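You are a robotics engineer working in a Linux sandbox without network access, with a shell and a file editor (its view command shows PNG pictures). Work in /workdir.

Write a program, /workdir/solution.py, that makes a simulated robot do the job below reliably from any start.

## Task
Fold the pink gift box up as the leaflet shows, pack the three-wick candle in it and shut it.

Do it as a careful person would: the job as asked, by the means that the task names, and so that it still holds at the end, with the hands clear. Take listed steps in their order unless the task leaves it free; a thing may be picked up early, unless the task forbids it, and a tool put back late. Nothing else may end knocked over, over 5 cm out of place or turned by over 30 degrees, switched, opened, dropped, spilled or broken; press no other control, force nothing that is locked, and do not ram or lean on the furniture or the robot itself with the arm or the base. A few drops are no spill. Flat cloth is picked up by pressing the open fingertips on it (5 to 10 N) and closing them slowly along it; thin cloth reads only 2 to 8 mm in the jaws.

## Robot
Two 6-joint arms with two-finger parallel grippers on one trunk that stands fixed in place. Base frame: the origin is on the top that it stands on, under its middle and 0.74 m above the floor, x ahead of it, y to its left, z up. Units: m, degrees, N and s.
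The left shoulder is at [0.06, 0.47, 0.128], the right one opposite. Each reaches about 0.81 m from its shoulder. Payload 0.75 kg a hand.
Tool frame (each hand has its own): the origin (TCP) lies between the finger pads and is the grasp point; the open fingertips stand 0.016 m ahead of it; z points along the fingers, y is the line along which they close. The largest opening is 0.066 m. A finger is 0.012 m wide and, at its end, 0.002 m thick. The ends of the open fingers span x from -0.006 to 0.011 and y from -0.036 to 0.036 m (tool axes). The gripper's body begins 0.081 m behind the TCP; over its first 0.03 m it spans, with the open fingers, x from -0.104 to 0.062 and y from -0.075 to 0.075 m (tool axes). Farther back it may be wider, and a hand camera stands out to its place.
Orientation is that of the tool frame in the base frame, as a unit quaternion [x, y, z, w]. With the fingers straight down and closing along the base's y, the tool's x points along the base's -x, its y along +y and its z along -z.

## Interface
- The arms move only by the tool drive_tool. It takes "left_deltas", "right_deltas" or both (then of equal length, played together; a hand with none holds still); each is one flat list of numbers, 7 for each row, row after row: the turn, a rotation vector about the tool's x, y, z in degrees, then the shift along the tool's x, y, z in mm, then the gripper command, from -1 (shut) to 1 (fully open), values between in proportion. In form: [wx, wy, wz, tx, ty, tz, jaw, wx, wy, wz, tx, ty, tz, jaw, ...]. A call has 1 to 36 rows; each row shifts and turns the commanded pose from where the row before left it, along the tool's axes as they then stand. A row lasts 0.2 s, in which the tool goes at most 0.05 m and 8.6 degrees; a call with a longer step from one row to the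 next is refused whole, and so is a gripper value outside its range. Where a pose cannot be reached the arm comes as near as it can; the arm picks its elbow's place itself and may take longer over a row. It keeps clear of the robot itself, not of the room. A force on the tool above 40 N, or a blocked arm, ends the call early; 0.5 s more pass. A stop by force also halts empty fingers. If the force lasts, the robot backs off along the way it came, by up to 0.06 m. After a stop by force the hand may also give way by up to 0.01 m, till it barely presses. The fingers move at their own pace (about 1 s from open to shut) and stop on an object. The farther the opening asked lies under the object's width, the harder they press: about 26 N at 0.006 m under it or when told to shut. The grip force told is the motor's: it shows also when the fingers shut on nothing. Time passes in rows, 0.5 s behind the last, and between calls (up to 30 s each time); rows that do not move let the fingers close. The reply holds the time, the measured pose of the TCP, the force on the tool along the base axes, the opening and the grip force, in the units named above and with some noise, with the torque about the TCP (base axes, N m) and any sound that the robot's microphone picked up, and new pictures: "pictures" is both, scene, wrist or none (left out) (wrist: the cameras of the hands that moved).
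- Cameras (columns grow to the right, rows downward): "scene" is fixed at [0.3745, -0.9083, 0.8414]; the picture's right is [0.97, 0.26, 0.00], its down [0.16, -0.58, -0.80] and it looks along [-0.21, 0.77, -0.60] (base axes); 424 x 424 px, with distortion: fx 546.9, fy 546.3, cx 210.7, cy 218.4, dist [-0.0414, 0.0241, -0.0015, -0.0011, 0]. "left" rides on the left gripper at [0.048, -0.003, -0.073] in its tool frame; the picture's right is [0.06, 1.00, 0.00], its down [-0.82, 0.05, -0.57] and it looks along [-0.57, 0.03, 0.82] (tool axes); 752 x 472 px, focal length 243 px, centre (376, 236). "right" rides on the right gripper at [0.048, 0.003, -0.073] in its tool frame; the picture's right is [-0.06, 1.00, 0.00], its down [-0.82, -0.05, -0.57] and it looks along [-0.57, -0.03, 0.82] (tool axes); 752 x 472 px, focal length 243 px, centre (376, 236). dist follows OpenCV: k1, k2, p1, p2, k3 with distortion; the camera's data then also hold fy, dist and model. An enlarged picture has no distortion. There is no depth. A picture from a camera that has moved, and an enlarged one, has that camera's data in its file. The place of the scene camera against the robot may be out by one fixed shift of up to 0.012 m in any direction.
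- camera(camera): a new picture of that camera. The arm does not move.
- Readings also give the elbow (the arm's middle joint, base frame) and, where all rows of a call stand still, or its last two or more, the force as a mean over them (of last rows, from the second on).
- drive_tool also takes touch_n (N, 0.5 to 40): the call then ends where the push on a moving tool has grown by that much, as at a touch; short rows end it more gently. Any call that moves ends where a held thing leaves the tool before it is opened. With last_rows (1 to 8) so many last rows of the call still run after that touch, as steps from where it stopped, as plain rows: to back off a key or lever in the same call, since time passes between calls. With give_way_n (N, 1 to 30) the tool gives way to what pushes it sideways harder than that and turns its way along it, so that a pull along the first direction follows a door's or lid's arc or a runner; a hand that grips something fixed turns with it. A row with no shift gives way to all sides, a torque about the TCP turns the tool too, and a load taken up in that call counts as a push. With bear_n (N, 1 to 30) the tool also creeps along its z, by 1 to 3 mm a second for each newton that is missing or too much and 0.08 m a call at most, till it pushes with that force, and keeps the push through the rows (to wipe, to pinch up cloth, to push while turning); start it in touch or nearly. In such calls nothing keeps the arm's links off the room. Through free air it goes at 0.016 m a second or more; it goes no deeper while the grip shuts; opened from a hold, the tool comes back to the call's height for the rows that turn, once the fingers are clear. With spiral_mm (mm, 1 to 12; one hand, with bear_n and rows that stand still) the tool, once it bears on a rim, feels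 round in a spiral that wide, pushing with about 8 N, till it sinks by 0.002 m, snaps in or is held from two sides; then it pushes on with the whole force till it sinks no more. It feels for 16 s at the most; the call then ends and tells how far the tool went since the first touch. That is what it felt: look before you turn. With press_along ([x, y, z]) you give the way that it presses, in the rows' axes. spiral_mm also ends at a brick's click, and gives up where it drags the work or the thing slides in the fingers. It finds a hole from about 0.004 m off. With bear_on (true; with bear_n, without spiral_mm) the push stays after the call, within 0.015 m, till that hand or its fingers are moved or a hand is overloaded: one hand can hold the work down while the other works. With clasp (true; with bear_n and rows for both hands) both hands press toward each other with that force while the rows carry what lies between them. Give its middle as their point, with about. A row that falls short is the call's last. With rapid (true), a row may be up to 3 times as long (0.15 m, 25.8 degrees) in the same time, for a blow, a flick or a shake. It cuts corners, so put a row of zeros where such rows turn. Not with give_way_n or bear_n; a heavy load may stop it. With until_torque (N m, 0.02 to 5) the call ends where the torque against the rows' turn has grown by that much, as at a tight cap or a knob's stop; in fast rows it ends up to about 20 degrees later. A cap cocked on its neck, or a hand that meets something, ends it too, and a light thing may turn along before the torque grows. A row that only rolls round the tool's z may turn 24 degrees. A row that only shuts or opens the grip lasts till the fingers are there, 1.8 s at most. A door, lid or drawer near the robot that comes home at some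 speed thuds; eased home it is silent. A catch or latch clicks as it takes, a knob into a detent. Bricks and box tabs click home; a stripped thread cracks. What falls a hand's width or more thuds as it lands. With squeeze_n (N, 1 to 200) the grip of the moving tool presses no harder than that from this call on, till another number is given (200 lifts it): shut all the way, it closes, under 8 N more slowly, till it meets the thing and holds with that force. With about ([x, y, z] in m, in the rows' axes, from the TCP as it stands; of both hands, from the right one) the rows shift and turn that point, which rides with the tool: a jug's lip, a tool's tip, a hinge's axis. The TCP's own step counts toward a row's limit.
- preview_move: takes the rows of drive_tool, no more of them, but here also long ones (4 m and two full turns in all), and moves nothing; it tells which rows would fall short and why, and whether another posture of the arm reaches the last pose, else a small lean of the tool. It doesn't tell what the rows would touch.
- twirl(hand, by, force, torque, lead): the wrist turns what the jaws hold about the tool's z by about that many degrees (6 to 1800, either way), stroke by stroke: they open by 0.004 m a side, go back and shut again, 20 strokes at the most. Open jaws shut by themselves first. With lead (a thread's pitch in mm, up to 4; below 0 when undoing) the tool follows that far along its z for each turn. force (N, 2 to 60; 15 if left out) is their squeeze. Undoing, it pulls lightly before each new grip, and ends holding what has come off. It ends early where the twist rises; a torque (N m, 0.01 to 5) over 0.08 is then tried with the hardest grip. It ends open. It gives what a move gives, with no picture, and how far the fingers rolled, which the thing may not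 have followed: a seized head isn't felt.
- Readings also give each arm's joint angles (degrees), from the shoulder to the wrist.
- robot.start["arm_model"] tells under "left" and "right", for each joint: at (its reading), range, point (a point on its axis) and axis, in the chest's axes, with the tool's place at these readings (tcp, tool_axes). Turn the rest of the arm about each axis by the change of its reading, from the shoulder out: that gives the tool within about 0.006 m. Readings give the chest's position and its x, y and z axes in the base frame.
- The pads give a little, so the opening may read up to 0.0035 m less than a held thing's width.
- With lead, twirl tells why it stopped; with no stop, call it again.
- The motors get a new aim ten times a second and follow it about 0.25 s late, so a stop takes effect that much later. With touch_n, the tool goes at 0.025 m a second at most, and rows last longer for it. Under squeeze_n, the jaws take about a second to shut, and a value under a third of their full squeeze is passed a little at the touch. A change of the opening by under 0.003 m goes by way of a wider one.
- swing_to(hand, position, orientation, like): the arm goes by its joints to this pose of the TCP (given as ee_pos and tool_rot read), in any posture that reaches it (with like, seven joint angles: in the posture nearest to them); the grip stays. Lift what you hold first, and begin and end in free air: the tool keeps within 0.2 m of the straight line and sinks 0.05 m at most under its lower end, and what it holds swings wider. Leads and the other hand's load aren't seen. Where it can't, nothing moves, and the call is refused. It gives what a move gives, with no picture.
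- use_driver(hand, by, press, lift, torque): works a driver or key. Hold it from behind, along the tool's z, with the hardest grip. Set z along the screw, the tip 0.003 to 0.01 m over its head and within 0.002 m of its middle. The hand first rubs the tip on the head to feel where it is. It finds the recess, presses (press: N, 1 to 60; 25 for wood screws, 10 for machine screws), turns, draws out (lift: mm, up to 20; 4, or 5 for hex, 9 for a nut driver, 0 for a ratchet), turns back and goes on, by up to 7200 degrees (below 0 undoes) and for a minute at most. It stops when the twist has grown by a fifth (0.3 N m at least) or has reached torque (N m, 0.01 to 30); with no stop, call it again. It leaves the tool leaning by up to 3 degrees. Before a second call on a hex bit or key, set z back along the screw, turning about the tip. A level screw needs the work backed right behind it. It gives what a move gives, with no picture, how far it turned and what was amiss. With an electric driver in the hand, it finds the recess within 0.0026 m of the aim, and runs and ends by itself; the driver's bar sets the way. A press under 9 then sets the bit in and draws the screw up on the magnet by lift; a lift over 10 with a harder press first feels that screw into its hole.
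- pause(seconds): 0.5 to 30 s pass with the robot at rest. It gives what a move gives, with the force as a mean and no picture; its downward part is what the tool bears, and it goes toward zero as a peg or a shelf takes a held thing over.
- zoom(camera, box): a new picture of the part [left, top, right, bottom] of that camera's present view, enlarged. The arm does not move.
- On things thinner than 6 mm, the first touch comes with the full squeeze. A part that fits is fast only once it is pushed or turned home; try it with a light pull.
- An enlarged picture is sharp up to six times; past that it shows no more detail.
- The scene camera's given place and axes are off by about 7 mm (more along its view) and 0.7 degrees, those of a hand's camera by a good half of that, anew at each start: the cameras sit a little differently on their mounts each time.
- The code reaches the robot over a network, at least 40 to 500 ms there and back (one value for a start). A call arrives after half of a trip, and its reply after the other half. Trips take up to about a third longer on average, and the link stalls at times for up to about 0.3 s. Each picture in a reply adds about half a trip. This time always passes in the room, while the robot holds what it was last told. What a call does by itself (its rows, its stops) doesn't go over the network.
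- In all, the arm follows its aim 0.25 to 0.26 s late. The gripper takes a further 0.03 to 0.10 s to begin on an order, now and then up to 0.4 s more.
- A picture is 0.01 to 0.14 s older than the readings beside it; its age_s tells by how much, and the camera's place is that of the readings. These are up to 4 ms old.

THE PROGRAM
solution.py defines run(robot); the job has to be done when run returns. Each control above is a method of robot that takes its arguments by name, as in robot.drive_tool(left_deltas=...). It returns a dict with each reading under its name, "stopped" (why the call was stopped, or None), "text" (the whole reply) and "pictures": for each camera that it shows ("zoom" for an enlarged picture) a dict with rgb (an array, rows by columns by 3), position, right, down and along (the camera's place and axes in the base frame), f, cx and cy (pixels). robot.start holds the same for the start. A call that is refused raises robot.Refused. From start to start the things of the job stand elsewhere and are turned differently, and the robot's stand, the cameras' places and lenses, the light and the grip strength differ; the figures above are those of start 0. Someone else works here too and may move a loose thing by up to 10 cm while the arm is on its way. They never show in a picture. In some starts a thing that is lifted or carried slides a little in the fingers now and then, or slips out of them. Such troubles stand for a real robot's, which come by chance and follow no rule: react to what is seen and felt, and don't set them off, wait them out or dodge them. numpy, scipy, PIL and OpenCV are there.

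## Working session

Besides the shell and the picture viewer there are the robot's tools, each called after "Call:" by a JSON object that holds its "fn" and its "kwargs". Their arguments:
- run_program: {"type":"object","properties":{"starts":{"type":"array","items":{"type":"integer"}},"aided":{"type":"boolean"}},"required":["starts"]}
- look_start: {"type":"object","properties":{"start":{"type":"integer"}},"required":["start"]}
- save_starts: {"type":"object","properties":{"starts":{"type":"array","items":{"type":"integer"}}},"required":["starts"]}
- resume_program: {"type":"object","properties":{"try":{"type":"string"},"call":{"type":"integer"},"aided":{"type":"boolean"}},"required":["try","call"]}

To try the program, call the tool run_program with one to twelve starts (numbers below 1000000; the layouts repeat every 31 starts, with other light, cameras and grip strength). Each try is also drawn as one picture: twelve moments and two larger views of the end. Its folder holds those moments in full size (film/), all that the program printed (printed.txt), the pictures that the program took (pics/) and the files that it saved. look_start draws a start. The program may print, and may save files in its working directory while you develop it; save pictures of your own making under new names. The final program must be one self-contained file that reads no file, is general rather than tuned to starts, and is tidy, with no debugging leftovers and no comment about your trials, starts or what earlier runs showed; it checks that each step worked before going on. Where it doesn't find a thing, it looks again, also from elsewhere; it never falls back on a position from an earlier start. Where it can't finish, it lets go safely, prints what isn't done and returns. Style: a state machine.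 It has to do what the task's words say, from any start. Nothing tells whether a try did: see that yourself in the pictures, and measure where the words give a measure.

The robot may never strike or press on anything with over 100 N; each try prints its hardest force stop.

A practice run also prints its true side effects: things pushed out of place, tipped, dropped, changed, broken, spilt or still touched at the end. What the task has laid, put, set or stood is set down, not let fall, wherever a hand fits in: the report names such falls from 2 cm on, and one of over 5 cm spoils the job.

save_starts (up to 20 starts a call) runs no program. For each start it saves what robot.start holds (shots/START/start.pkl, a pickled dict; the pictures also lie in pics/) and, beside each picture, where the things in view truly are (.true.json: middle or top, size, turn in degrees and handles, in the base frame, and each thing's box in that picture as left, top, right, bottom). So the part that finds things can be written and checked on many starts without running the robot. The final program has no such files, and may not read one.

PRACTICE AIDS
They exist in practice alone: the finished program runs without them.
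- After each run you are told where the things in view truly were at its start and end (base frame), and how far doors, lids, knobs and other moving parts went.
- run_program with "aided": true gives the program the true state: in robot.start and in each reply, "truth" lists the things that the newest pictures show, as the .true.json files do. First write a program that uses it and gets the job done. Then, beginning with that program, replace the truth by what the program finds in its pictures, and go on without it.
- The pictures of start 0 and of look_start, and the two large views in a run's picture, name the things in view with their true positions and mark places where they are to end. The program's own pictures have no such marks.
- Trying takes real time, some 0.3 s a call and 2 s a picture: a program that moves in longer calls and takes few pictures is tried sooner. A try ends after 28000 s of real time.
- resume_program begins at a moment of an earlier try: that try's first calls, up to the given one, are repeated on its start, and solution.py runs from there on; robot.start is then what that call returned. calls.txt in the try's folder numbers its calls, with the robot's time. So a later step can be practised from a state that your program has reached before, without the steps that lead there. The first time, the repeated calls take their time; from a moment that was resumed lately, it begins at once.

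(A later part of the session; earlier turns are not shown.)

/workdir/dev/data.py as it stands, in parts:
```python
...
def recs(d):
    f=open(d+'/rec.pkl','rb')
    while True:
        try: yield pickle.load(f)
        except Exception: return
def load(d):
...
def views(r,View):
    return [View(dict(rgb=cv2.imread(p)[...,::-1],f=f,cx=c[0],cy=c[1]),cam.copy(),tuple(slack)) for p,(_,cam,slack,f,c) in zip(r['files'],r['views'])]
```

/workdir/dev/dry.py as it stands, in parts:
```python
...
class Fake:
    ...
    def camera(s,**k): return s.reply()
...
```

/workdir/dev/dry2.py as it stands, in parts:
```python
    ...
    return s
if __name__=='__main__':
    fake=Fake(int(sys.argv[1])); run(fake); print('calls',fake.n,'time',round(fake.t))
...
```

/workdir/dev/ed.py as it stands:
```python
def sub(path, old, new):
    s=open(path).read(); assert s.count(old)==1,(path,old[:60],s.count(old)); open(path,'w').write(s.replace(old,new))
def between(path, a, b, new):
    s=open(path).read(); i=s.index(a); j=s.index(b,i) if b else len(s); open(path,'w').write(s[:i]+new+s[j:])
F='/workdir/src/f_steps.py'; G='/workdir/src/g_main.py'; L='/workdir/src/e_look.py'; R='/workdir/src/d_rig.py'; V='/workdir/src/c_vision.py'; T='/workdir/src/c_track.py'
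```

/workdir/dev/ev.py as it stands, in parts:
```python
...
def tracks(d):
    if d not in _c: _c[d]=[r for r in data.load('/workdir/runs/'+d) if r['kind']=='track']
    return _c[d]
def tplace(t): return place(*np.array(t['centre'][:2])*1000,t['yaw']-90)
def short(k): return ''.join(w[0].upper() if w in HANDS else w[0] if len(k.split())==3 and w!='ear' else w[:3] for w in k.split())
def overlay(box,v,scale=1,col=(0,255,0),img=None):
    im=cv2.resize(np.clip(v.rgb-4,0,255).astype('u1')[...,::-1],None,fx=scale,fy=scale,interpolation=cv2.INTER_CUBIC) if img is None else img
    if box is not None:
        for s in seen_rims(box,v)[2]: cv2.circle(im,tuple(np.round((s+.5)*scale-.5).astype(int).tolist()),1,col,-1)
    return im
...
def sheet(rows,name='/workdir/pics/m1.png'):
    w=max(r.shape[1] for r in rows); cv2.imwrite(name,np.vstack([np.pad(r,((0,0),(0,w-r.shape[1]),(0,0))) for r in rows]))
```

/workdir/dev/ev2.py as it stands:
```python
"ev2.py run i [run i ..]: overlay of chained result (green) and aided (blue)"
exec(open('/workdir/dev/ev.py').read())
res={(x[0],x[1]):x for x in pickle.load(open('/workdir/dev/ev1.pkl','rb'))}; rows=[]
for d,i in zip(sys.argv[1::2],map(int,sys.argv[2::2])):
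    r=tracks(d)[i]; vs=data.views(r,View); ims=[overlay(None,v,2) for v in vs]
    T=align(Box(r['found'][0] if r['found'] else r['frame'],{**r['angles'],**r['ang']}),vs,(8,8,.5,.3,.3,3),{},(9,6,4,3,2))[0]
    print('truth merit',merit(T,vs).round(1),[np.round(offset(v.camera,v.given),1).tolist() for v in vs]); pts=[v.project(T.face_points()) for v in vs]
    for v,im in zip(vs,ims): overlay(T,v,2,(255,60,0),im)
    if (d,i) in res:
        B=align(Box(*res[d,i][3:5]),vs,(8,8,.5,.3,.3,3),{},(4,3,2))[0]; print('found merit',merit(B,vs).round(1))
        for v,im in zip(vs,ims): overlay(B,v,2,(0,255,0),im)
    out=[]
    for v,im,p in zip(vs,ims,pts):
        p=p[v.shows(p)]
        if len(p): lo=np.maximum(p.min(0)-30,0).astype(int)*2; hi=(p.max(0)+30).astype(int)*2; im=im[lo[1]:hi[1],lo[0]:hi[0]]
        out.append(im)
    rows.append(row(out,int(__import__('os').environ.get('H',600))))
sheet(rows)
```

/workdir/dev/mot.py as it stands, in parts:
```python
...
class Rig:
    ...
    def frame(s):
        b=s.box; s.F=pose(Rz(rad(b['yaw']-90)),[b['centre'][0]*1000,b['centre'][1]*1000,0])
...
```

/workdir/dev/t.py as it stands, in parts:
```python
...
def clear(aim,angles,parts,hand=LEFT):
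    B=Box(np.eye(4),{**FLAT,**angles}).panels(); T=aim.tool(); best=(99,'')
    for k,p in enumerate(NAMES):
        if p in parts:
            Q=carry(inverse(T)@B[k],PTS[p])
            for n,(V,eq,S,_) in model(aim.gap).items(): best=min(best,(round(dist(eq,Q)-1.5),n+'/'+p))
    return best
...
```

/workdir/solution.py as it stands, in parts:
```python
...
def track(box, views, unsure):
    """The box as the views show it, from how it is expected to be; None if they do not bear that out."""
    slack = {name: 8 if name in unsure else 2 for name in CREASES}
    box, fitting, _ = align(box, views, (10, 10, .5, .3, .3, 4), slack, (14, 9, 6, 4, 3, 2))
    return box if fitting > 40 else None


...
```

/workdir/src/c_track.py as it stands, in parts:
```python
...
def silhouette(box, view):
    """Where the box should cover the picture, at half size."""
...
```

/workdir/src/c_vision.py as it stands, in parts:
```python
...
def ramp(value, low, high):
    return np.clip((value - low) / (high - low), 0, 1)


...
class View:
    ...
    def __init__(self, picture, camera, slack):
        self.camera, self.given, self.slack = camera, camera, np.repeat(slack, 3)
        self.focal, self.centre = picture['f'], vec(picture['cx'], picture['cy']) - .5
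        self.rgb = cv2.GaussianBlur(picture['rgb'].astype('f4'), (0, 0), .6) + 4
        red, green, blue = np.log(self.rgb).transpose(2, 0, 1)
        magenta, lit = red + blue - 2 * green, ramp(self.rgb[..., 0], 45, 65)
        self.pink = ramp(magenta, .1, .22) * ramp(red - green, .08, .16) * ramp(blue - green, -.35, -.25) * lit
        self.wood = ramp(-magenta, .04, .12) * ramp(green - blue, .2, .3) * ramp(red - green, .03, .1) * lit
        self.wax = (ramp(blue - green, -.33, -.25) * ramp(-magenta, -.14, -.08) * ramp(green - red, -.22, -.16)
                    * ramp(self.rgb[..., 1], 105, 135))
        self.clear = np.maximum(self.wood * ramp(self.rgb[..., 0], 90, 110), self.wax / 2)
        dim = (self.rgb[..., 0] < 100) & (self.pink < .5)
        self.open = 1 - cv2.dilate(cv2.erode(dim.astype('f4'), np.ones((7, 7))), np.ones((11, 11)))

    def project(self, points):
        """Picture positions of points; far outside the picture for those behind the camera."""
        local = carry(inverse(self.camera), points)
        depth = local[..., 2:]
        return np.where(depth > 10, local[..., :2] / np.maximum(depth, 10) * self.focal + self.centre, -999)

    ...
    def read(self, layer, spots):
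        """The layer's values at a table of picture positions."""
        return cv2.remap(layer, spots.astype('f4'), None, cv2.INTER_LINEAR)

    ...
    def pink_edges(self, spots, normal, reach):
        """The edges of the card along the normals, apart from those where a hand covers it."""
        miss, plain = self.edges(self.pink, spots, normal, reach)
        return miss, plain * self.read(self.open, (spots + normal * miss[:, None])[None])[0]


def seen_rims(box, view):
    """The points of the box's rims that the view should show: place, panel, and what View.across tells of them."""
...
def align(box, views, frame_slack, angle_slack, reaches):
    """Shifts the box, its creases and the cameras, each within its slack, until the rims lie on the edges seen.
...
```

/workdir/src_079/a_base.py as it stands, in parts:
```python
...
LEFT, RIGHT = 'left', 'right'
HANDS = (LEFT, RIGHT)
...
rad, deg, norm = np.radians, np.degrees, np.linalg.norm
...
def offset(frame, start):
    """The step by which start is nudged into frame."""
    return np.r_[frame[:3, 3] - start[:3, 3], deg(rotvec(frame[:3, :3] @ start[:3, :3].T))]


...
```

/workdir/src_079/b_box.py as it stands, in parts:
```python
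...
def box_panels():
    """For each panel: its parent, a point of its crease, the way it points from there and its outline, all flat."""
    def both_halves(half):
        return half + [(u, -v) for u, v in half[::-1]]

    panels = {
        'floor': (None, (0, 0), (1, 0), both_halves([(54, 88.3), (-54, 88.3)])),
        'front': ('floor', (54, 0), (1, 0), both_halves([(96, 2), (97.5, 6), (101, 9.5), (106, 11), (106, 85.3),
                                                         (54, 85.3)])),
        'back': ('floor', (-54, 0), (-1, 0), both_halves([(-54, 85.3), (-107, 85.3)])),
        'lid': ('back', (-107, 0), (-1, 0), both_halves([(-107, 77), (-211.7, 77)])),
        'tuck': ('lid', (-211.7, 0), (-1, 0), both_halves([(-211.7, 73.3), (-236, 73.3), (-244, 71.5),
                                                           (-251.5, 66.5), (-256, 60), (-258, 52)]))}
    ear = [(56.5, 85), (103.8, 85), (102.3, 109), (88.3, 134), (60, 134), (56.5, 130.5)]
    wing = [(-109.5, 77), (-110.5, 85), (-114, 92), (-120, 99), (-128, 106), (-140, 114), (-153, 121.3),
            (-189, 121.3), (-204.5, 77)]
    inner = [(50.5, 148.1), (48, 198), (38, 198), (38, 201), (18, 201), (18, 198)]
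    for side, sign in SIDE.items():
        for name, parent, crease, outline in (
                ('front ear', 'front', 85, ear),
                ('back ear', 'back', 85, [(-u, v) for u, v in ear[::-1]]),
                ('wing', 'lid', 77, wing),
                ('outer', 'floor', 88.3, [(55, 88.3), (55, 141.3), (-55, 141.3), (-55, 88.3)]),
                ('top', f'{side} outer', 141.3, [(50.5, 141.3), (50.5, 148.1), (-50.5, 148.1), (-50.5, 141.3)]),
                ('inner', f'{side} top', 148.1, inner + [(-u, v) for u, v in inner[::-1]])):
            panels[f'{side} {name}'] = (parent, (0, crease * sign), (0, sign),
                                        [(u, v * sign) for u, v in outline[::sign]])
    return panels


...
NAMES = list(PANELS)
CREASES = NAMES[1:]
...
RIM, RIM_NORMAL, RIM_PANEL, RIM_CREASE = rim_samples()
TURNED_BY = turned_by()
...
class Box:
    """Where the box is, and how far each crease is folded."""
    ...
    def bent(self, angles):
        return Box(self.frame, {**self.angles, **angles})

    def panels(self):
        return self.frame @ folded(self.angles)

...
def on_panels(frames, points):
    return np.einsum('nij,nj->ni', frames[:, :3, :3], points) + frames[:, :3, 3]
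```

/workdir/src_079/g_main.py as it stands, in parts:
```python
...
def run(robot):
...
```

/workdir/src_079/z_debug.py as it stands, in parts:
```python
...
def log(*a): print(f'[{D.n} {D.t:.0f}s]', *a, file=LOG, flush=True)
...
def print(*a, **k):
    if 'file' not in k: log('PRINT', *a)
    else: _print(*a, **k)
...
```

View /workdir/pics/m1.png

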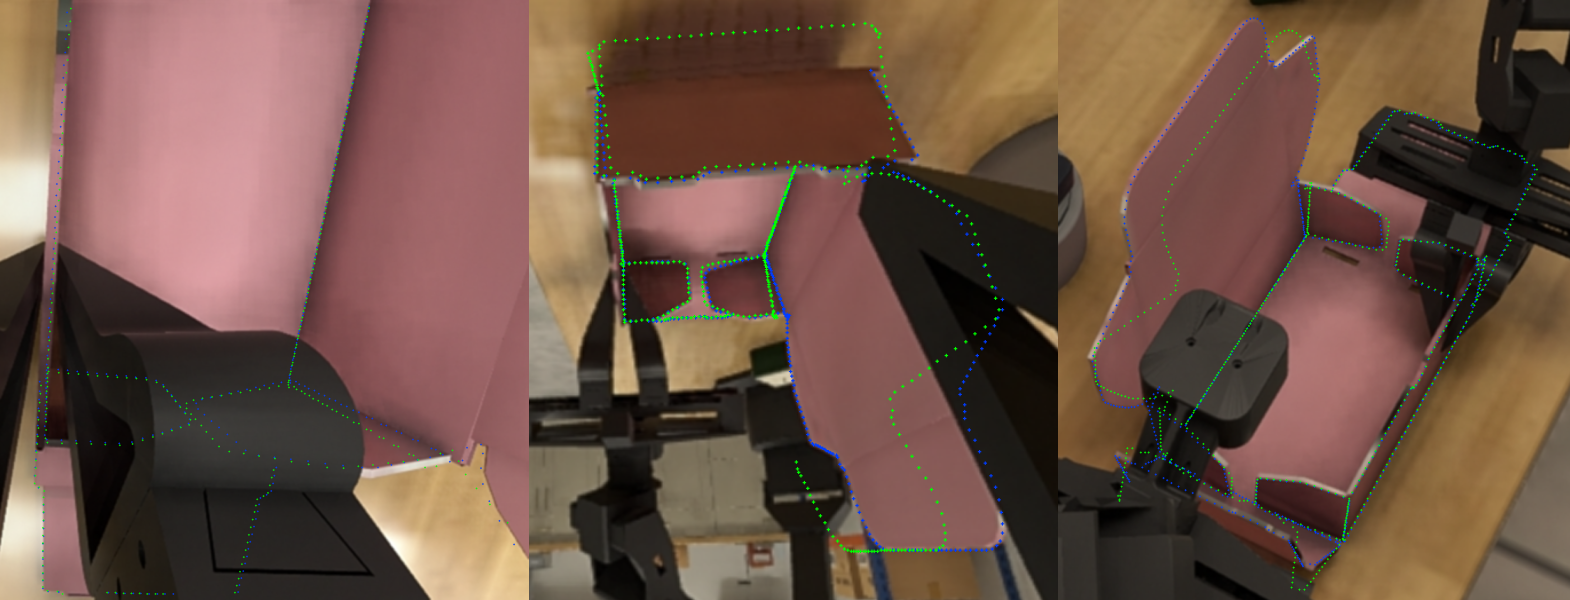

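```bash
cd /workdir && export OMP_NUM_THREADS=1; python3 - <<'E'
exec(open('/workdir/dev/ev.py').read())
bins=np.arange(-.2,.8,.05); 
print('bins',bins.round(2).tolist())
for d in [p[14:] for p in sorted(glob.glob('/workdir/runs/079_*'))]+['068_start0','068_start6','068_start8','068_start11']:
    H=np.zeros((2,2,len(bins)-1))
    for r in tracks(d):
        if len(r['views'])<3 or not r['found'] or not any(s in r['step'] for s in('raise_side','roll_side','bend_flap left','raise_wall','drag')): continue
        B=Box(r['found'][0],{**r['angles'],**r['ang']})
        for k,v in enumerate(data.views(r,View)):
            if r['holder']==(LEFT,RIGHT,0)[k]: continue
            m=silhouette(B,v); l=np.log(v.rgb[::2,::2]); mag=l[...,0]+l[...,2]-2*l[...,1]; p=v.pink[::2,::2]>.3
            ins=cv2.erode(m,np.ones((5,5)))>0; out=(cv2.dilate(m,np.ones((41,41)))>0)&(cv2.dilate(m,np.ones((7,7)))==0)
            H[k//2,0]+=np.histogram(mag[ins&p],bins)[0]; H[k//2,1]+=np.histogram(mag[out&p],bins)[0]
    q=lambda h,f:[round(float(bins[1:][np.searchsorted(np.cumsum(h)/h.sum(),x)]),2) for x in f]
    print(d,*[f'| {n} in {q(H[k,0],(.01,.05,.2,.5,.9))} out {H[k,1].sum()/H[k,0].sum():.3f} {q(H[k,1],(.5,.8,.95))}' for k,n in enumerate(('hand','scene'))])
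E
```

```text
bins [-0.2, -0.15, -0.1, -0.05, -0.0, 0.05, 0.1, 0.15, 0.2, 0.25, 0.3, 0.35, 0.4, 0.45, 0.5, 0.55, 0.6, 0.65, 0.7, 0.75]
079_start1 | hand in [0.25, 0.3, 0.35, 0.35, 0.45] out 0.026 [0.35, 0.4, 0.4] | scene in [0.25, 0.35, 0.4, 0.4, 0.55] out 0.002 [0.25, 0.4, 0.4]
079_start10 | hand in [0.25, 0.3, 0.35, 0.35, 0.45] out 0.020 [0.35, 0.4, 0.4] | scene in [0.2, 0.35, 0.4, 0.45, 0.55] out 0.001 [0.4, 0.45, 0.5]
079_start19 | hand in [0.2, 0.3, 0.35, 0.35, 0.45] out 0.037 [0.4, 0.4, 0.45] | scene in [0.25, 0.3, 0.35, 0.4, 0.5] out 0.004 [0.35, 0.35, 0.4]
079_start2 | hand in [0.25, 0.3, 0.35, 0.35, 0.45] out 0.010 [0.3, 0.35, 0.35] | scene in [0.25, 0.35, 0.35, 0.4, 0.5] out 0.000 [0.15, 0.15, 0.15]
079_start22 | hand in [0.2, 0.35, 0.4, 0.4, 0.5] out 0.023 [0.35, 0.45, 0.5] | scene in [0.25, 0.3, 0.35, 0.35, 0.45] out 0.012 [0.2, 0.25, 0.3]
079_start3 | hand in [0.25, 0.3, 0.35, 0.35, 0.45] out 0.031 [0.4, 0.45, 0.45] | scene in [0.25, 0.35, 0.4, 0.4, 0.5] out 0.007 [0.25, 0.45, 0.5]
079_start4 | hand in [0.2, 0.3, 0.35, 0.35, 0.5] out 0.040 [0.4, 0.45, 0.45] | scene in [0.3, 0.4, 0.4, 0.45, 0.5] out 0.007 [0.45, 0.5, 0.5]
079_start5 | hand in [0.25, 0.35, 0.35, 0.4, 0.5] out 0.039 [0.45, 0.45, 0.5] | scene in [0.25, 0.35, 0.4, 0.45, 0.55] out 0.006 [0.25, 0.4, 0.45]
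068_start0 | hand in [0.25, 0.3, 0.35, 0.35, 0.45] out 0.055 [0.4, 0.45, 0.45] | scene in [0.25, 0.3, 0.35, 0.4, 0.5] out 0.031 [0.25, 0.3, 0.4]
068_start6 | hand in [0.25, 0.3, 0.35, 0.35, 0.45] out 0.049 [0.4, 0.45, 0.45] | scene in [0.25, 0.3, 0.35, 0.4, 0.5] out 0.009 [0.4, 0.4, 0.45]
068_start8 | hand in [0.2, 0.3, 0.35, 0.35, 0.45] out 0.034 [0.4, 0.4, 0.45] | scene in [0.25, 0.35, 0.4, 0.4, 0.45] out 0.013 [0.4, 0.45, 0.45]
068_start11 | hand in [0.25, 0.3, 0.35, 0.35, 0.45] out 0.050 [0.35, 0.4, 0.45] | scene in [0.3, 0.35, 0.4, 0.4, 0.5] out 0.014 [0.4, 0.45, 0.45]
```

```bash
cd /workdir && export OMP_NUM_THREADS=1; python3 - <<'E'
exec(open('/workdir/dev/ev.py').read())
ims=[]
for d,i,k in (('079_start2',22,1),('079_start5',30,0),('079_start22',23,1),('079_start4',23,1)):
    r=tracks(d)[i]; v=data.views(r,View)[k]; l=np.log(v.rgb); mag=l[...,0]+l[...,2]-2*l[...,1]; print(r['step'])
    c=(slice(20,300),slice(250,560))
    ims.append(np.vstack([overlay(None,v)[c],cv2.applyColorMap((np.clip((mag[c]+.1)/.6,0,1)*255).astype('u1'),cv2.COLORMAP_JET),(np.dstack([v.open*.4,v.clear,v.pink])[c]*255).astype('u1')]))
sheet([np.hstack(ims)])
E
```

```text
raise_side right
raise_side left
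roll_side right
raise_side right
```

View /workdir/pics/m1.png

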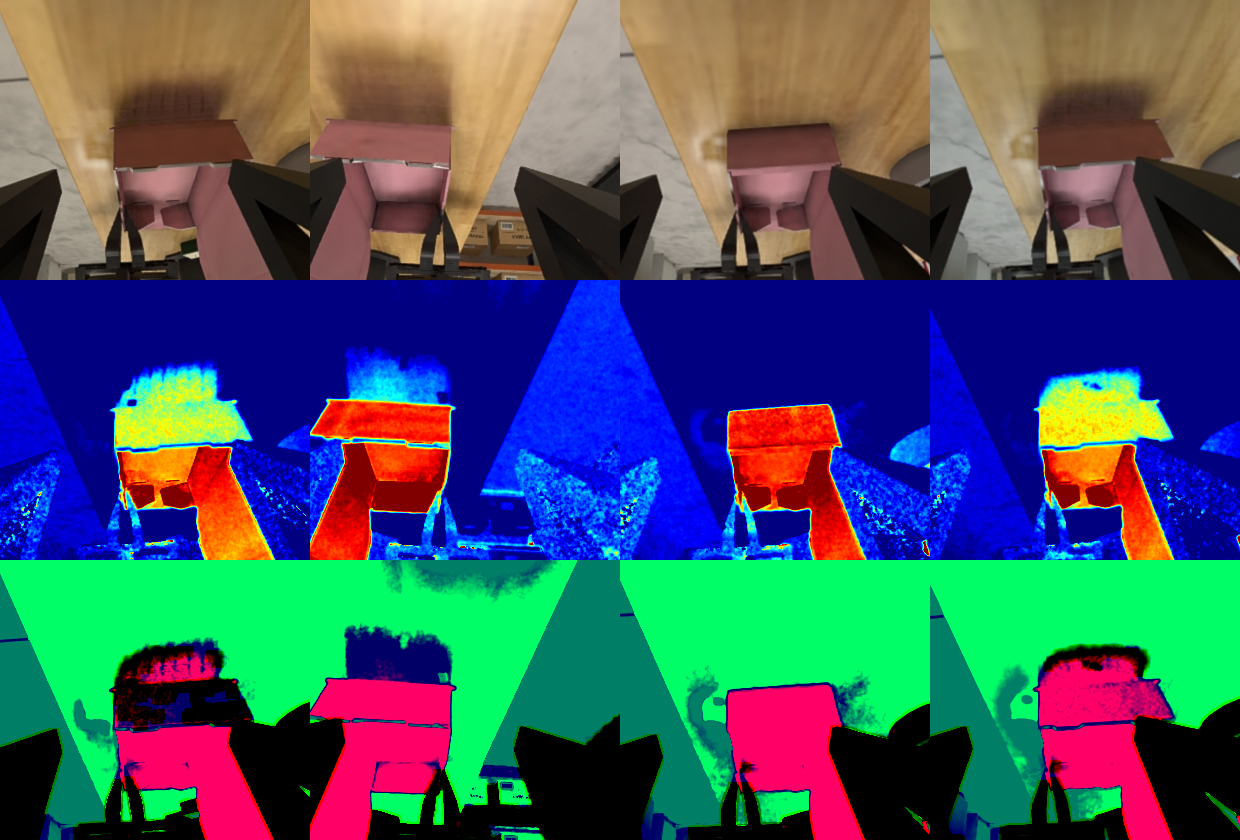

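```bash
cd /workdir && export OMP_NUM_THREADS=1; python3 - <<'E'
exec(open('/workdir/dev/ev.py').read())
import collections
S=collections.defaultdict(lambda:collections.defaultdict(list))
for d in [p[14:] for p in sorted(glob.glob('/workdir/runs/079_*'))]:
    prev=None
    for r in data.recs('/workdir/runs/'+d):
        if r['kind']!='track' or len(r['views'])<3: continue
        key=r['step']+' '+','.join(short(u) for u in r['unsure'][:4])
        for k in CREASES:
            if k in r['ang'] and r['fresh'][k]>=r['n']-2:
                if k in r['unsure'] and len(r['unsure'])<16: S[key][short(k)+'*'].append(round(r['ang'][k]))
                elif prev and abs(r['ang'][k]-prev.get(k,0))>3.5: S[key]['d'+short(k)].append(round(r['ang'][k]-prev.get(k,0)))
        prev=r['ang']
for key,v in S.items(): print(key,'|',' '.join(f'{k}{min(x)}..{max(x)}({len(x)})' for k,x in v.items()))
E
```

```text
flip_ear front Rfear | Rfear*18..20(8)
raise_wall front fro,Rfear,Lfear | fro*71..72(8) Lfear*-1..-1(8) Rfear*2..3(8)
slide_to_back_station fro | fro*71..90(16)
flip_ear back Rbear | Rbear*17..20(8)
raise_wall back bac,Rbear,Lbear | bac*88..92(8) Rbear*-32..-19(8) dfro-8..-8(1)
fold_ear left front fro | fro*89..90(8) dbac-5..-4(3)
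fold_ear left front Lfear,fro | fro*88..90(8) Lfear*84..88(8)
fold_ear left back Lbear,bac | bac*73..78(8) Lbear*74..80(8) dLfear-10..-10(1)
fold_ear right front fro | fro*88..90(8)
fold_ear right front Rfear,fro | fro*88..90(8) Rfear*83..87(8)
fold_ear right back Rbear,bac | bac*70..74(8) Rbear*76..80(8)
right_back_wall right bac,Rbear | bac*88..92(16) Rbear*76..82(9) dfro4..4(2)
raise_side right Rout,Rtop,Rinn | dbac-10..-6(8) Rout*46..46(2) Rtop*22..26(8) Rinn*2..2(8) dfro-4..-4(4)
roll_side right Rout,Rtop,Rinn,bac | bac*85..90(8) Rout*90..90(8) Rtop*80..82(8) Rinn*97..99(8) dfro-4..-4(1)
seat_side right Rout,Rtop,Rinn | Rout*89..90(8) Rtop*89..91(8) Rinn*88..91(8)
raise_side left fro | fro*88..90(8)
raise_side left Lout,Ltop,Linn | Ltop*21..24(8) Linn*1..2(8) dLbear6..7(2) dLfear10..10(1)
roll_side left Lout,Ltop,Linn,bac | bac*85..87(8) dLfear4..4(6) Lout*90..90(8) Ltop*80..83(8) Linn*96..99(8)
seat_side left Lout,Ltop,Linn | Lout*89..89(8) Ltop*88..91(8) Linn*88..91(8)
bend_flap left wing Lwin | Lwin*50..51(7)
fold_wing left Lwin | Lwin*84..90(7)
bend_flap right wing Rwin | Rwin*50..52(7)
fold_wing right Rwin | Rwin*84..88(7)
bend_flap right tuck tuc | tuc*50..52(7)
shut_lid right lid,tuc,bac | bac*91..92(12) lid*17..22(12) tuc*99..111(12)
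shut_lid right lid,tuc,bac,fro | lid*85..90(7) tuc*89..89(1) dLwin5..5(2) dRwin4..5(2)
press_lid right lid,tuc,bac,fro | lid*91..91(1)
pack_candle lid | lid*-1..-1(1)
```

```bash
cd /workdir && python3 - <<'E'
exec(open('/workdir/dev/ed.py').read())
sub(V,"ramp(blue - green, -.35, -.25) * lit","ramp(blue - green, -.55, -.45) * lit")
sub(V,"""        dim = (""","""        self.card = (self.pink * ramp(self.rgb[..., 0], 60, 150) - self.clear)[::2, ::2]
        dim = (""")
E
cat > src/c_track.py <<'E'
SIDE_STAGES = [(outer, top, inner) for outer in range(0, 91, 15) for top in (0, 22, 45, 68, 90) for inner in (0, 30, 60, 92)
               if inner < top + 40 and top < outer + 30]
GUESSES = {('front',): range(0, 111, 5), ('back',): range(0, 111, 4), ('lid',): range(-28, 93, 4),
           ('tuck',): range(-18, 130, 6),
           **{(f'{side} outer', f'{side} top', f'{side} inner'): SIDE_STAGES for side in HANDS},
           **{(f'{side} {flap}',): range(-42, 125, 6) for side in HANDS for flap in ('front ear', 'back ear', 'wing')}}


def silhouette(box, view):
    """Where the box should cover the picture, at half size."""
    mask = np.zeros(view.card.shape, 'u1')
    spots = view.project(on_panels(box.panels()[RIM_PANEL], RIM + 1.5 * Z))
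    for k in range(len(NAMES)):
        outline = spots[(RIM_PANEL == k) & (spots[:, 0] != -999)]
        if len(outline):
            cv2.fillPoly(mask, [np.round(outline * 4).astype('i4')], 1, shift=3)
    return mask


def rim_evidence(box, views, reach=3):
    """For each panel, how many of its rim points are in plain sight, and how many of those lie on an edge."""
    shown, fitting = np.zeros((2, len(NAMES)))
    for view in views:
        _, panel, spots, normal, gain = seen_rims(box, view)
        if len(spots):
            miss, plain = view.pink_edges(spots, normal, reach)
            width = np.hypot(1, .5 * norm(gain, axis=1)) * reach / 3
            shown += np.bincount(panel, view.read(view.open, spots[None])[0], len(NAMES))
            fitting += np.bincount(panel, plain * np.exp(-(miss / width) ** 2 / 2), len(NAMES))
    return shown, fitting


def merit(box, views, reach=3):
    """How well the box explains the views: by the card that it covers, and by the edges that its rims lie on."""
    shown, fitting = rim_evidence(box, views, reach)
    covered = sum(view.card[silhouette(box, view) > 0].sum()
                  * (2 * norm(view.camera[:3, 3] - box.frame[:3, 3]) / view.focal) ** 2 for view in views)
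    return (fitting - .25 * shown).sum() + covered / 50


def settle(box, views, slack, reaches=(9, 6, 4, 3, 2)):
    return align(box, views, (8, 8, .5, .3, .3, 3), slack, reaches)[0]


def scan(box, views, slack, creases, doubt):
    """The box with these creases at any other angles that explain the views better by more than the doubt."""
    guesses = sorted((box.bent(dict(zip(creases, np.atleast_1d(guess)))) for guess in GUESSES[creases]),
                     key=lambda guess: -merit(guess, views, 6))
    fits = []
    for guess in [box] + guesses[:1 + len(creases)]:
        fit = settle(guess, views, {**slack, **dict.fromkeys(creases, 4)})
        fits.append((merit(fit, views) - doubt * (guess is not box), fit))
    best = max(fits, key=lambda fit: fit[0])[1]
    return box if best is fits[0][1] else Box(best.frame, box.angles).bent({name: best.angles[name] for name in creases})


def track(box, views, unsure, fixed=()):
    """The box as the views show it, from how it is expected to be; None if they do not bear that out."""
    slack = {name: 3 if name in unsure else 1 for name in CREASES if name not in fixed}
    found = settle(box, views, slack, (14, 9, 6, 4, 3, 2))
    for creases in GUESSES:
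        shown, fitting = np.array(rim_evidence(found, views)) @ TURNED_BY[:, CREASES.index(creases[0])]
        worked_on = creases[0] in unsure
        if creases[0] in slack and fitting < .5 * shown + (5 if worked_on else -10):
            start = Box(found.frame, box.angles)
            DBG.append(creases[0])
            scanned = scan(start, views, slack, creases, 10 if worked_on else 30)
            if scanned is not start:
                box, found = scanned, settle(scanned, views, slack)
            else:
                found = settle(start, views, slack)
    return found

DBG = []
E
cat > dev/ev1.py <<'E'
"chained evaluation: [MODE=ok|stale|early] ev1.py run... ; prints errors above limits"
exec(open('/workdir/dev/ev.py').read())
import os
from multiprocessing import Pool
MODE=os.environ.get('MODE','ok')
def expect(r):
    e={k:r['angles'][k] for k in r['unsure']}; s=r['step']
    if len(e)>15: return e
    if s=='raise_wall front': e['front']=72
    if s=='raise_wall back': e.update({'back':90,'right back ear':-26,'left back ear':-26})
    if s.startswith('fold_ear') and s.endswith('back') and 'back' in e: e={k:78 if 'ear' in k else 74 for k in e}
    if s.startswith('right_back') and 'back' in e: e={k:79 if 'ear' in k else 90 for k in e}
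    if s=='raise_side right' and len(e)==3: e['back']=83
    return e
def one(d):
    out=[]; last=None; t0=time.process_time(); res=[]; fixed=set(); rs=tracks(d)
    for i,r in enumerate(rs):
        if len(r['views'])<3 or not r['ang']: continue
        vs=data.views(r,View); e=expect(r)
        if MODE=='early':
            n=[x for x in rs[i+1:] if len(x['views'])==3]
            if not n: continue
            e=expect(n[0]); last=Box(None,{**r['angles'],**r['ang']})
            if len(e)>15 or all(abs(e[k]-last.angles[k])<10 for k in e): continue
        elif r['step'].startswith('seat_side') and len(e)==3 and d[:3]>'069':
            h=r['step'].split()[1]; fixed|={k for k in CREASES if k.startswith(h) and 'wing' not in k}
        angles=dict(r['angles']) if last is None else {**last.angles,**(e if MODE!='stale' else {}),**dict.fromkeys(fixed,90)}
        DBG.clear()
        found=track(Box(r['frame'],angles),vs,e,fixed)
        if not found: out.append(f"{d[2:]} {i} {r['step']} NONE (aided {'ok' if r['found'] else 'none'})"); continue
        last=found
        ok=[k for k in CREASES if r['fresh'].get(k,-99)>=r['n']-2]
        err={k:found.angles[k]-r['ang'][k] for k in ok}
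        res.append((d,i,r['step'],found.frame,found.angles,err,list(e),list(DBG)))
        lim=float(os.environ.get('LIM',6))
        bad=' '.join(f"{short(k)}{'*'*(k in e)}={found.angles[k]:.0f}({r['ang'][k]:.0f})" for k in ok if abs(err[k])>(lim if k not in('back','front','lid') else lim/2))
        o=offset(found.frame,r['found'][0] if r['found'] else tplace(r['tbox']))
        if norm(o[:2])>(3 if r['found'] else 12) or abs(o[5])>1.5: bad+=f" frame{o[[0,1,5]].round(1).tolist()}{'' if r['found'] else ' vs truth'}"
        if bad: out.append(f"{d[2:].replace('_start',':')} {i} {r['step']}: {bad}")
    return out+[f'{d} cpu {time.process_time()-t0:.0f} for {len(res)}, scans {sum(len(x[7]) for x in res)}'],res
if __name__=='__main__':
    cv2.setNumThreads(1)
    with Pool(2) as p: outs=p.map(one,sys.argv[1:],1)
    for o,_ in outs: print('\n'.join(o))
    pickle.dump([x for _,r in outs for x in r],open('/workdir/dev/ev1.pkl','wb'))
E
export OMP_NUM_THREADS=1 OPENBLAS_NUM_THREADS=1; time python3 dev/ev1.py 079_start2 079_start5 079_start4 079_start22
```

```text
9:2 23 right_back_wall right: Rinn=29(1)
079_start2 cpu 32 for 34, scans 6
9:5 24 right_back_wall right: Rtop=35(22) Rinn=-9(0)
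9:5 31 roll_side left: Ltop*=93(82)
079_start5 cpu 35 for 35, scans 10
9:4 19 fold_ear right front: fro*=93(89)
9:4 37 bend_flap left wing: fro=92(87)
9:4 38 bend_flap left wing: fro=92(87)
9:4 39 fold_wing left: fro=92(87)
9:4 41 bend_flap right wing: fro=92(87)
9:4 42 bend_flap right wing: fro=92(87)
9:4 43 fold_wing right: fro=92(87)
9:4 44 bend_flap right tuck: fro=92(86)
9:4 46 shut_lid right: fro=92(86)
079_start4 cpu 24 for 33, scans 8
9:22 21 raise_side right: fro=93(88)
9:22 22 right_back_wall right: Rtop=38(24) Rinn=-7(1)
9:22 23 roll_side right: fro=93(89)
9:22 25 seat_side right: fro=93(89)
9:22 35 bend_flap left wing: fro=92(89)
9:22 36 bend_flap left wing: fro=92(89)
9:22 37 fold_wing left: fro=92(88)
9:22 39 bend_flap right wing: fro=92(88) frame[0.5, -4.9, -0.2]
9:22 40 bend_flap right wing: fro=92(88) frame[0.6, -3.0, 0.3]
9:22 41 fold_wing right: fro=92(88)
9:22 42 bend_flap right tuck: fro=92(88)
9:22 44 shut_lid right: fro=92(88)
079_start22 cpu 39 for 32, scans 12
real	1m16.285s
user	2m9.765s
sys	0m0.724s
```

```bash
cd /workdir && export OMP_NUM_THREADS=1; H=430 python3 dev/ev2.py 079_start2 23 079_start22 22 079_start22 39
```

```text
truth merit 1661.9 [[-0.7, 0.4, 0.1, 0.0, 0.1, -0.0], [-0.6, -0.7, -0.3, -0.1, -0.0, 0.0], [0.2, 0.0, 0.0, 0.0, -0.0, -0.0]]
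found merit 1659.8
truth merit 1285.4 [[-0.2, 0.6, 0.3, 0.1, 0.0, -0.0], [0.3, -0.6, 0.2, -0.0, 0.0, -0.0], [-0.0, -0.0, 0.0, 0.0, -0.0, 0.0]]
found merit 1270.2
truth merit 654.2 [[-0.2, -0.0, 0.1, -0.0, 0.0, -0.0], [-0.4, 0.1, 0.2, 0.0, -0.0, -0.0], [0.1, -0.0, -0.1, -0.0, -0.0, -0.0]]
found merit 650.7
```

View /workdir/pics/m1.png

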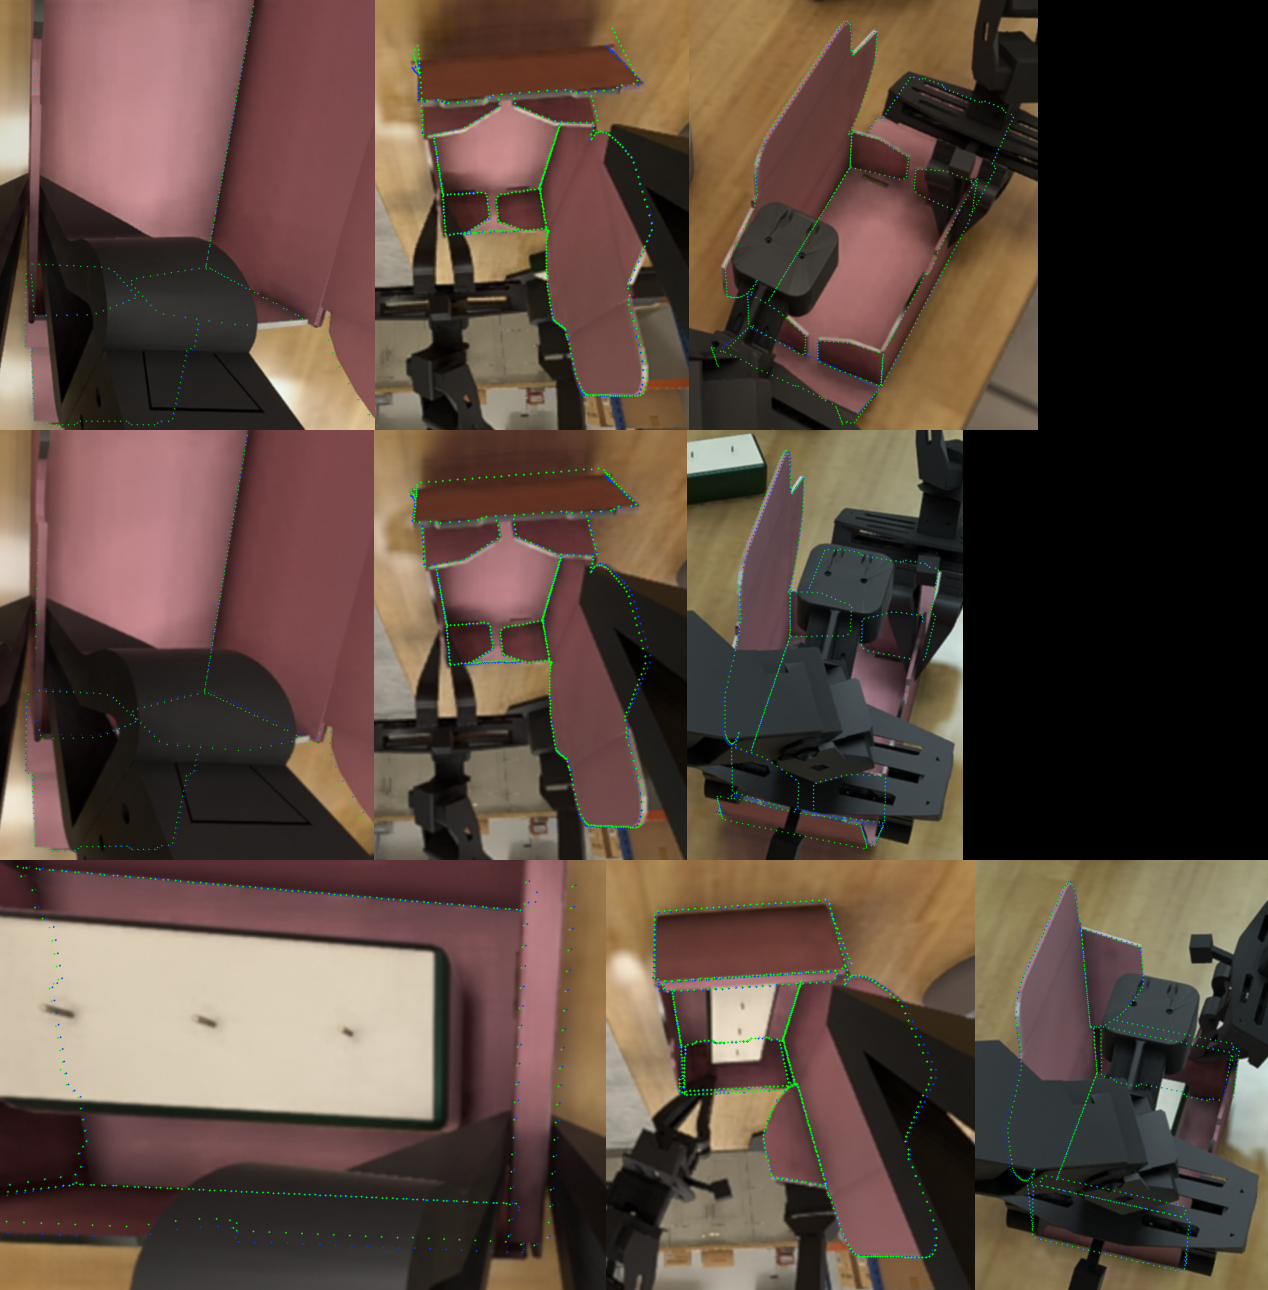

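```bash
cd /workdir && export OMP_NUM_THREADS=1 OPENBLAS_NUM_THREADS=1; python3 - <<'E'
exec(open('/workdir/dev/ev.py').read())
res=pickle.load(open('/workdir/dev/ev1.pkl','rb'))
for d,i,s,F,a,err,e,dbg in res:
    r=tracks(d)[i]
    if s.startswith(('right_back','raise_side')) and len(e)>1 and a['right outer']>5: print(d,i,s,[(round(a[k]),round(r['ang'][k]),r['n']-r['fresh'][k]) for k in CREASES if k.split()[-1] in('outer','top','inner') and k.startswith(s.split()[1])],dbg)
E
MODE=stale LIM=8 python3 dev/ev1.py 079_start1 079_start10 | grep -v ": fro=9[0-9](8[0-9])$"
```

```text
079_start2 22 raise_side right [(47, 47, 4), (23, 25, 0), (3, 2, 0)] []
079_start2 23 right_back_wall right [(29, 39, 3), (21, 24, 0), (29, 1, 0)] ['right outer', 'right back ear']
079_start2 29 raise_side left [(48, 46, 4), (20, 21, 0), (1, 1, 0)] []
079_start5 23 raise_side right [(48, 46, 4), (22, 24, 0), (2, 2, 0)] []
079_start5 24 right_back_wall right [(37, 40, 3), (35, 22, 0), (-9, 0, 0)] ['front', 'right outer']
079_start5 30 raise_side left [(47, 46, 4), (22, 24, 0), (2, 2, 0)] []
079_start4 23 raise_side right [(48, 47, 4), (22, 25, 0), (2, 2, 0)] []
079_start4 24 right_back_wall right [(39, 39, 3), (22, 23, 0), (0, 1, 0)] ['right outer', 'right back ear']
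079_start4 30 raise_side left [(47, 46, 4), (22, 23, 0), (2, 1, 0)] ['left back ear']
079_start22 21 raise_side right [(47, 46, 4), (22, 25, 0), (2, 2, 0)] []
079_start22 22 right_back_wall right [(32, 37, 3), (38, 24, 0), (-7, 1, 0)] ['right outer']
079_start22 28 raise_side left [(46, 46, 4), (21, 22, 0), (1, 1, 0)] []
9:1 4 flip_ear front: Rfear*=9(18)
9:1 24 right_back_wall right: Rtop=-3(20) Rinn=25(-1)
9:1 31 roll_side left: Ltop*=89(80) Linn*=60(99)
079_start1 cpu 87 for 35, scans 35
9:10 4 flip_ear front: Rfear*=2(18)
9:10 24 right_back_wall right: Rtop=44(21)
9:10 25 roll_side right: Rinn*=60(97)
9:10 30 raise_side left: Ltop*=7(22)
079_start10 cpu 83 for 35, scans 39
```

```bash
cd /workdir && export OMP_NUM_THREADS=1 OPENBLAS_NUM_THREADS=1; MODE=early LIM=8 python3 dev/ev1.py 079_start19 079_start22 079_start2 079_start5| grep -v ": fro=9[0-9](8[0-9])$"
```

```text
9:19 24 right_back_wall right: Rtop*=35(24) Rinn*=-8(1)
9:19 44 bend_flap right tuck: lid*=4(0) tuc*=125(50)
079_start19 cpu 78 for 23, scans 32
9:22 2 flip_ear front: Rfear*=2(18)
9:22 13 fold_ear left front: Lfear*=85(-1)
9:22 17 fold_ear right front: Rfear*=85(2)
9:22 22 right_back_wall right: Rtop*=36(24) Rinn*=-8(1)
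9:22 39 bend_flap right wing:  frame[0.4, -4.4, -0.2]
9:22 40 bend_flap right wing: Rwin*=90(52) frame[0.3, -4.1, -0.1]
9:22 42 bend_flap right tuck: lid*=4(-0)
079_start22 cpu 84 for 23, scans 39
9:2 3 flip_ear front: Rfear*=3(20)
9:2 20 fold_ear right back: bac*=87(70) Lwin=-42(0)
9:2 23 right_back_wall right: Rinn*=29(1)
9:2 29 raise_side left: Ltop*=33(21) Linn*=-10(1)
079_start2 cpu 72 for 23, scans 42
9:5 21 fold_ear right back: bac*=88(70)
079_start5 cpu 82 for 23, scans 35
```

```bash
cd /workdir && cat > dev/ev3.py <<'E'
"ev3.py run i crease lo hi step : merit profile"
exec(open('/workdir/dev/ev.py').read())
a=sys.argv[1:]
while a:
    d,i,k,lo,hi,st=a[:6]; a=a[6:]; r=tracks(d)[int(i)]; vs=data.views(r,View)
    T=align(Box(r['found'][0] if r['found'] else r['frame'],{**r['angles'],**r['ang']}),vs,(8,8,.5,.3,.3,3),{},(9,6,4,3,2))[0]
    m0=merit(T,vs); m6=merit(T,vs,6); c=TURNED_BY[:,CREASES.index(k)]; print(d,i,r['step'],k,'true',round(T.angles[k]))
    for x in [T.angles[k],*range(int(lo),int(hi)+1,int(st))]:
        B=T.bent({k:x}); print(f'  {x:.0f}: {merit(B,vs)-m0:.0f} {merit(B,vs,6)-m6:.0f}',*[(np.array(rim_evidence(B,[v]))@c).round().astype(int).tolist() for v in vs],end='')
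    print()
E
export OMP_NUM_THREADS=1; python3 dev/ev3.py 079_start2 20 back 66 90 6 079_start22 13 'left front ear' 25 85 20 079_start22 2 'right front ear' 0 30 6  079_start10 4 'right front ear' 0 30 6 079_start19 44 tuck 65 125 20;  H=500 python3 dev/ev2.py 079_start10 4 079_start22 13
```

```text
079_start2 20 fold_ear right back back true 70
  70: 0 0 [59, 39] [135, 90] [201, 125]  66: -179 -167 [60, 39] [177, 68] [191, 48]  72: -110 -86 [58, 28] [128, 79] [207, 60]  78: -284 -278 [57, 24] [148, 50] [202, 32]  84: -393 -384 [55, 23] [150, 40] [206, 29]  90: -524 -530 [52, 20] [156, 39] [206, 20]
079_start22 13 fold_ear left front left front ear true -1
  -1: 0 0 [0, 0] [0, 0] [0, 0]  25: -4 3 [32, 2] [0, 0] [18, 0]  45: -1 9 [44, 8] [0, 0] [16, 1]  65: 1 10 [44, 7] [0, 0] [7, 1]  85: 1 11 [44, 7] [0, 0] [5, 0]
079_start22 2 flip_ear front right front ear true 18
  18: 0 0 [32, 24] [32, 17] [25, 9]  0: -35 -35 [32, 10] [25, 8] [16, 6]  6: -21 -20 [32, 11] [24, 9] [16, 8]  12: -8 -4 [32, 14] [25, 13] [19, 11]  18: 0 1 [32, 24] [32, 17] [25, 9]  24: -30 -23 [32, 17] [32, 10] [26, 5]  30: -54 -49 [32, 11] [32, 10] [26, 6]
079_start10 4 flip_ear front right front ear true 18
  18: 0 0 [32, 26] [32, 17] [1, 0]  0: -36 -31 [32, 11] [27, 6] [0, 0]  6: -24 -17 [32, 12] [23, 8] [0, 0]  12: -12 -5 [32, 16] [24, 12] [0, 0]  18: 0 -0 [32, 26] [32, 17] [1, 0]  24: -22 -16 [32, 19] [32, 12] [0, 0]  30: -43 -38 [32, 13] [32, 10] [0, 0]
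079_start19 44 bend_flap right tuck tuck true 50
  50: 0 0 [0, 0] [30, 19] [0, 0]  65: -36 -30 [0, 0] [0, 0] [33, 3]  85: -53 -49 [0, 0] [12, 2] [30, 2]  105: -65 -58 [0, 0] [76, 9] [29, 2]  125: -52 -40 [0, 0] [78, 16] [31, 3]
truth merit 4727.6 [[0.1, -0.5, 0.1, -0.0, -0.0, -0.0], [-0.4, -0.0, -0.5, -0.1, -0.0, 0.0], [0.0, 0.1, 0.0, 0.0, -0.0, -0.0]]
truth merit 2225.4 [[0.2, -0.2, -0.1, -0.0, -0.0, 0.0], [-0.2, -0.2, 0.3, 0.0, 0.0, 0.1], [0.0, 0.0, 0.1, 0.0, -0.0, -0.0]]
found merit 2229.7
```

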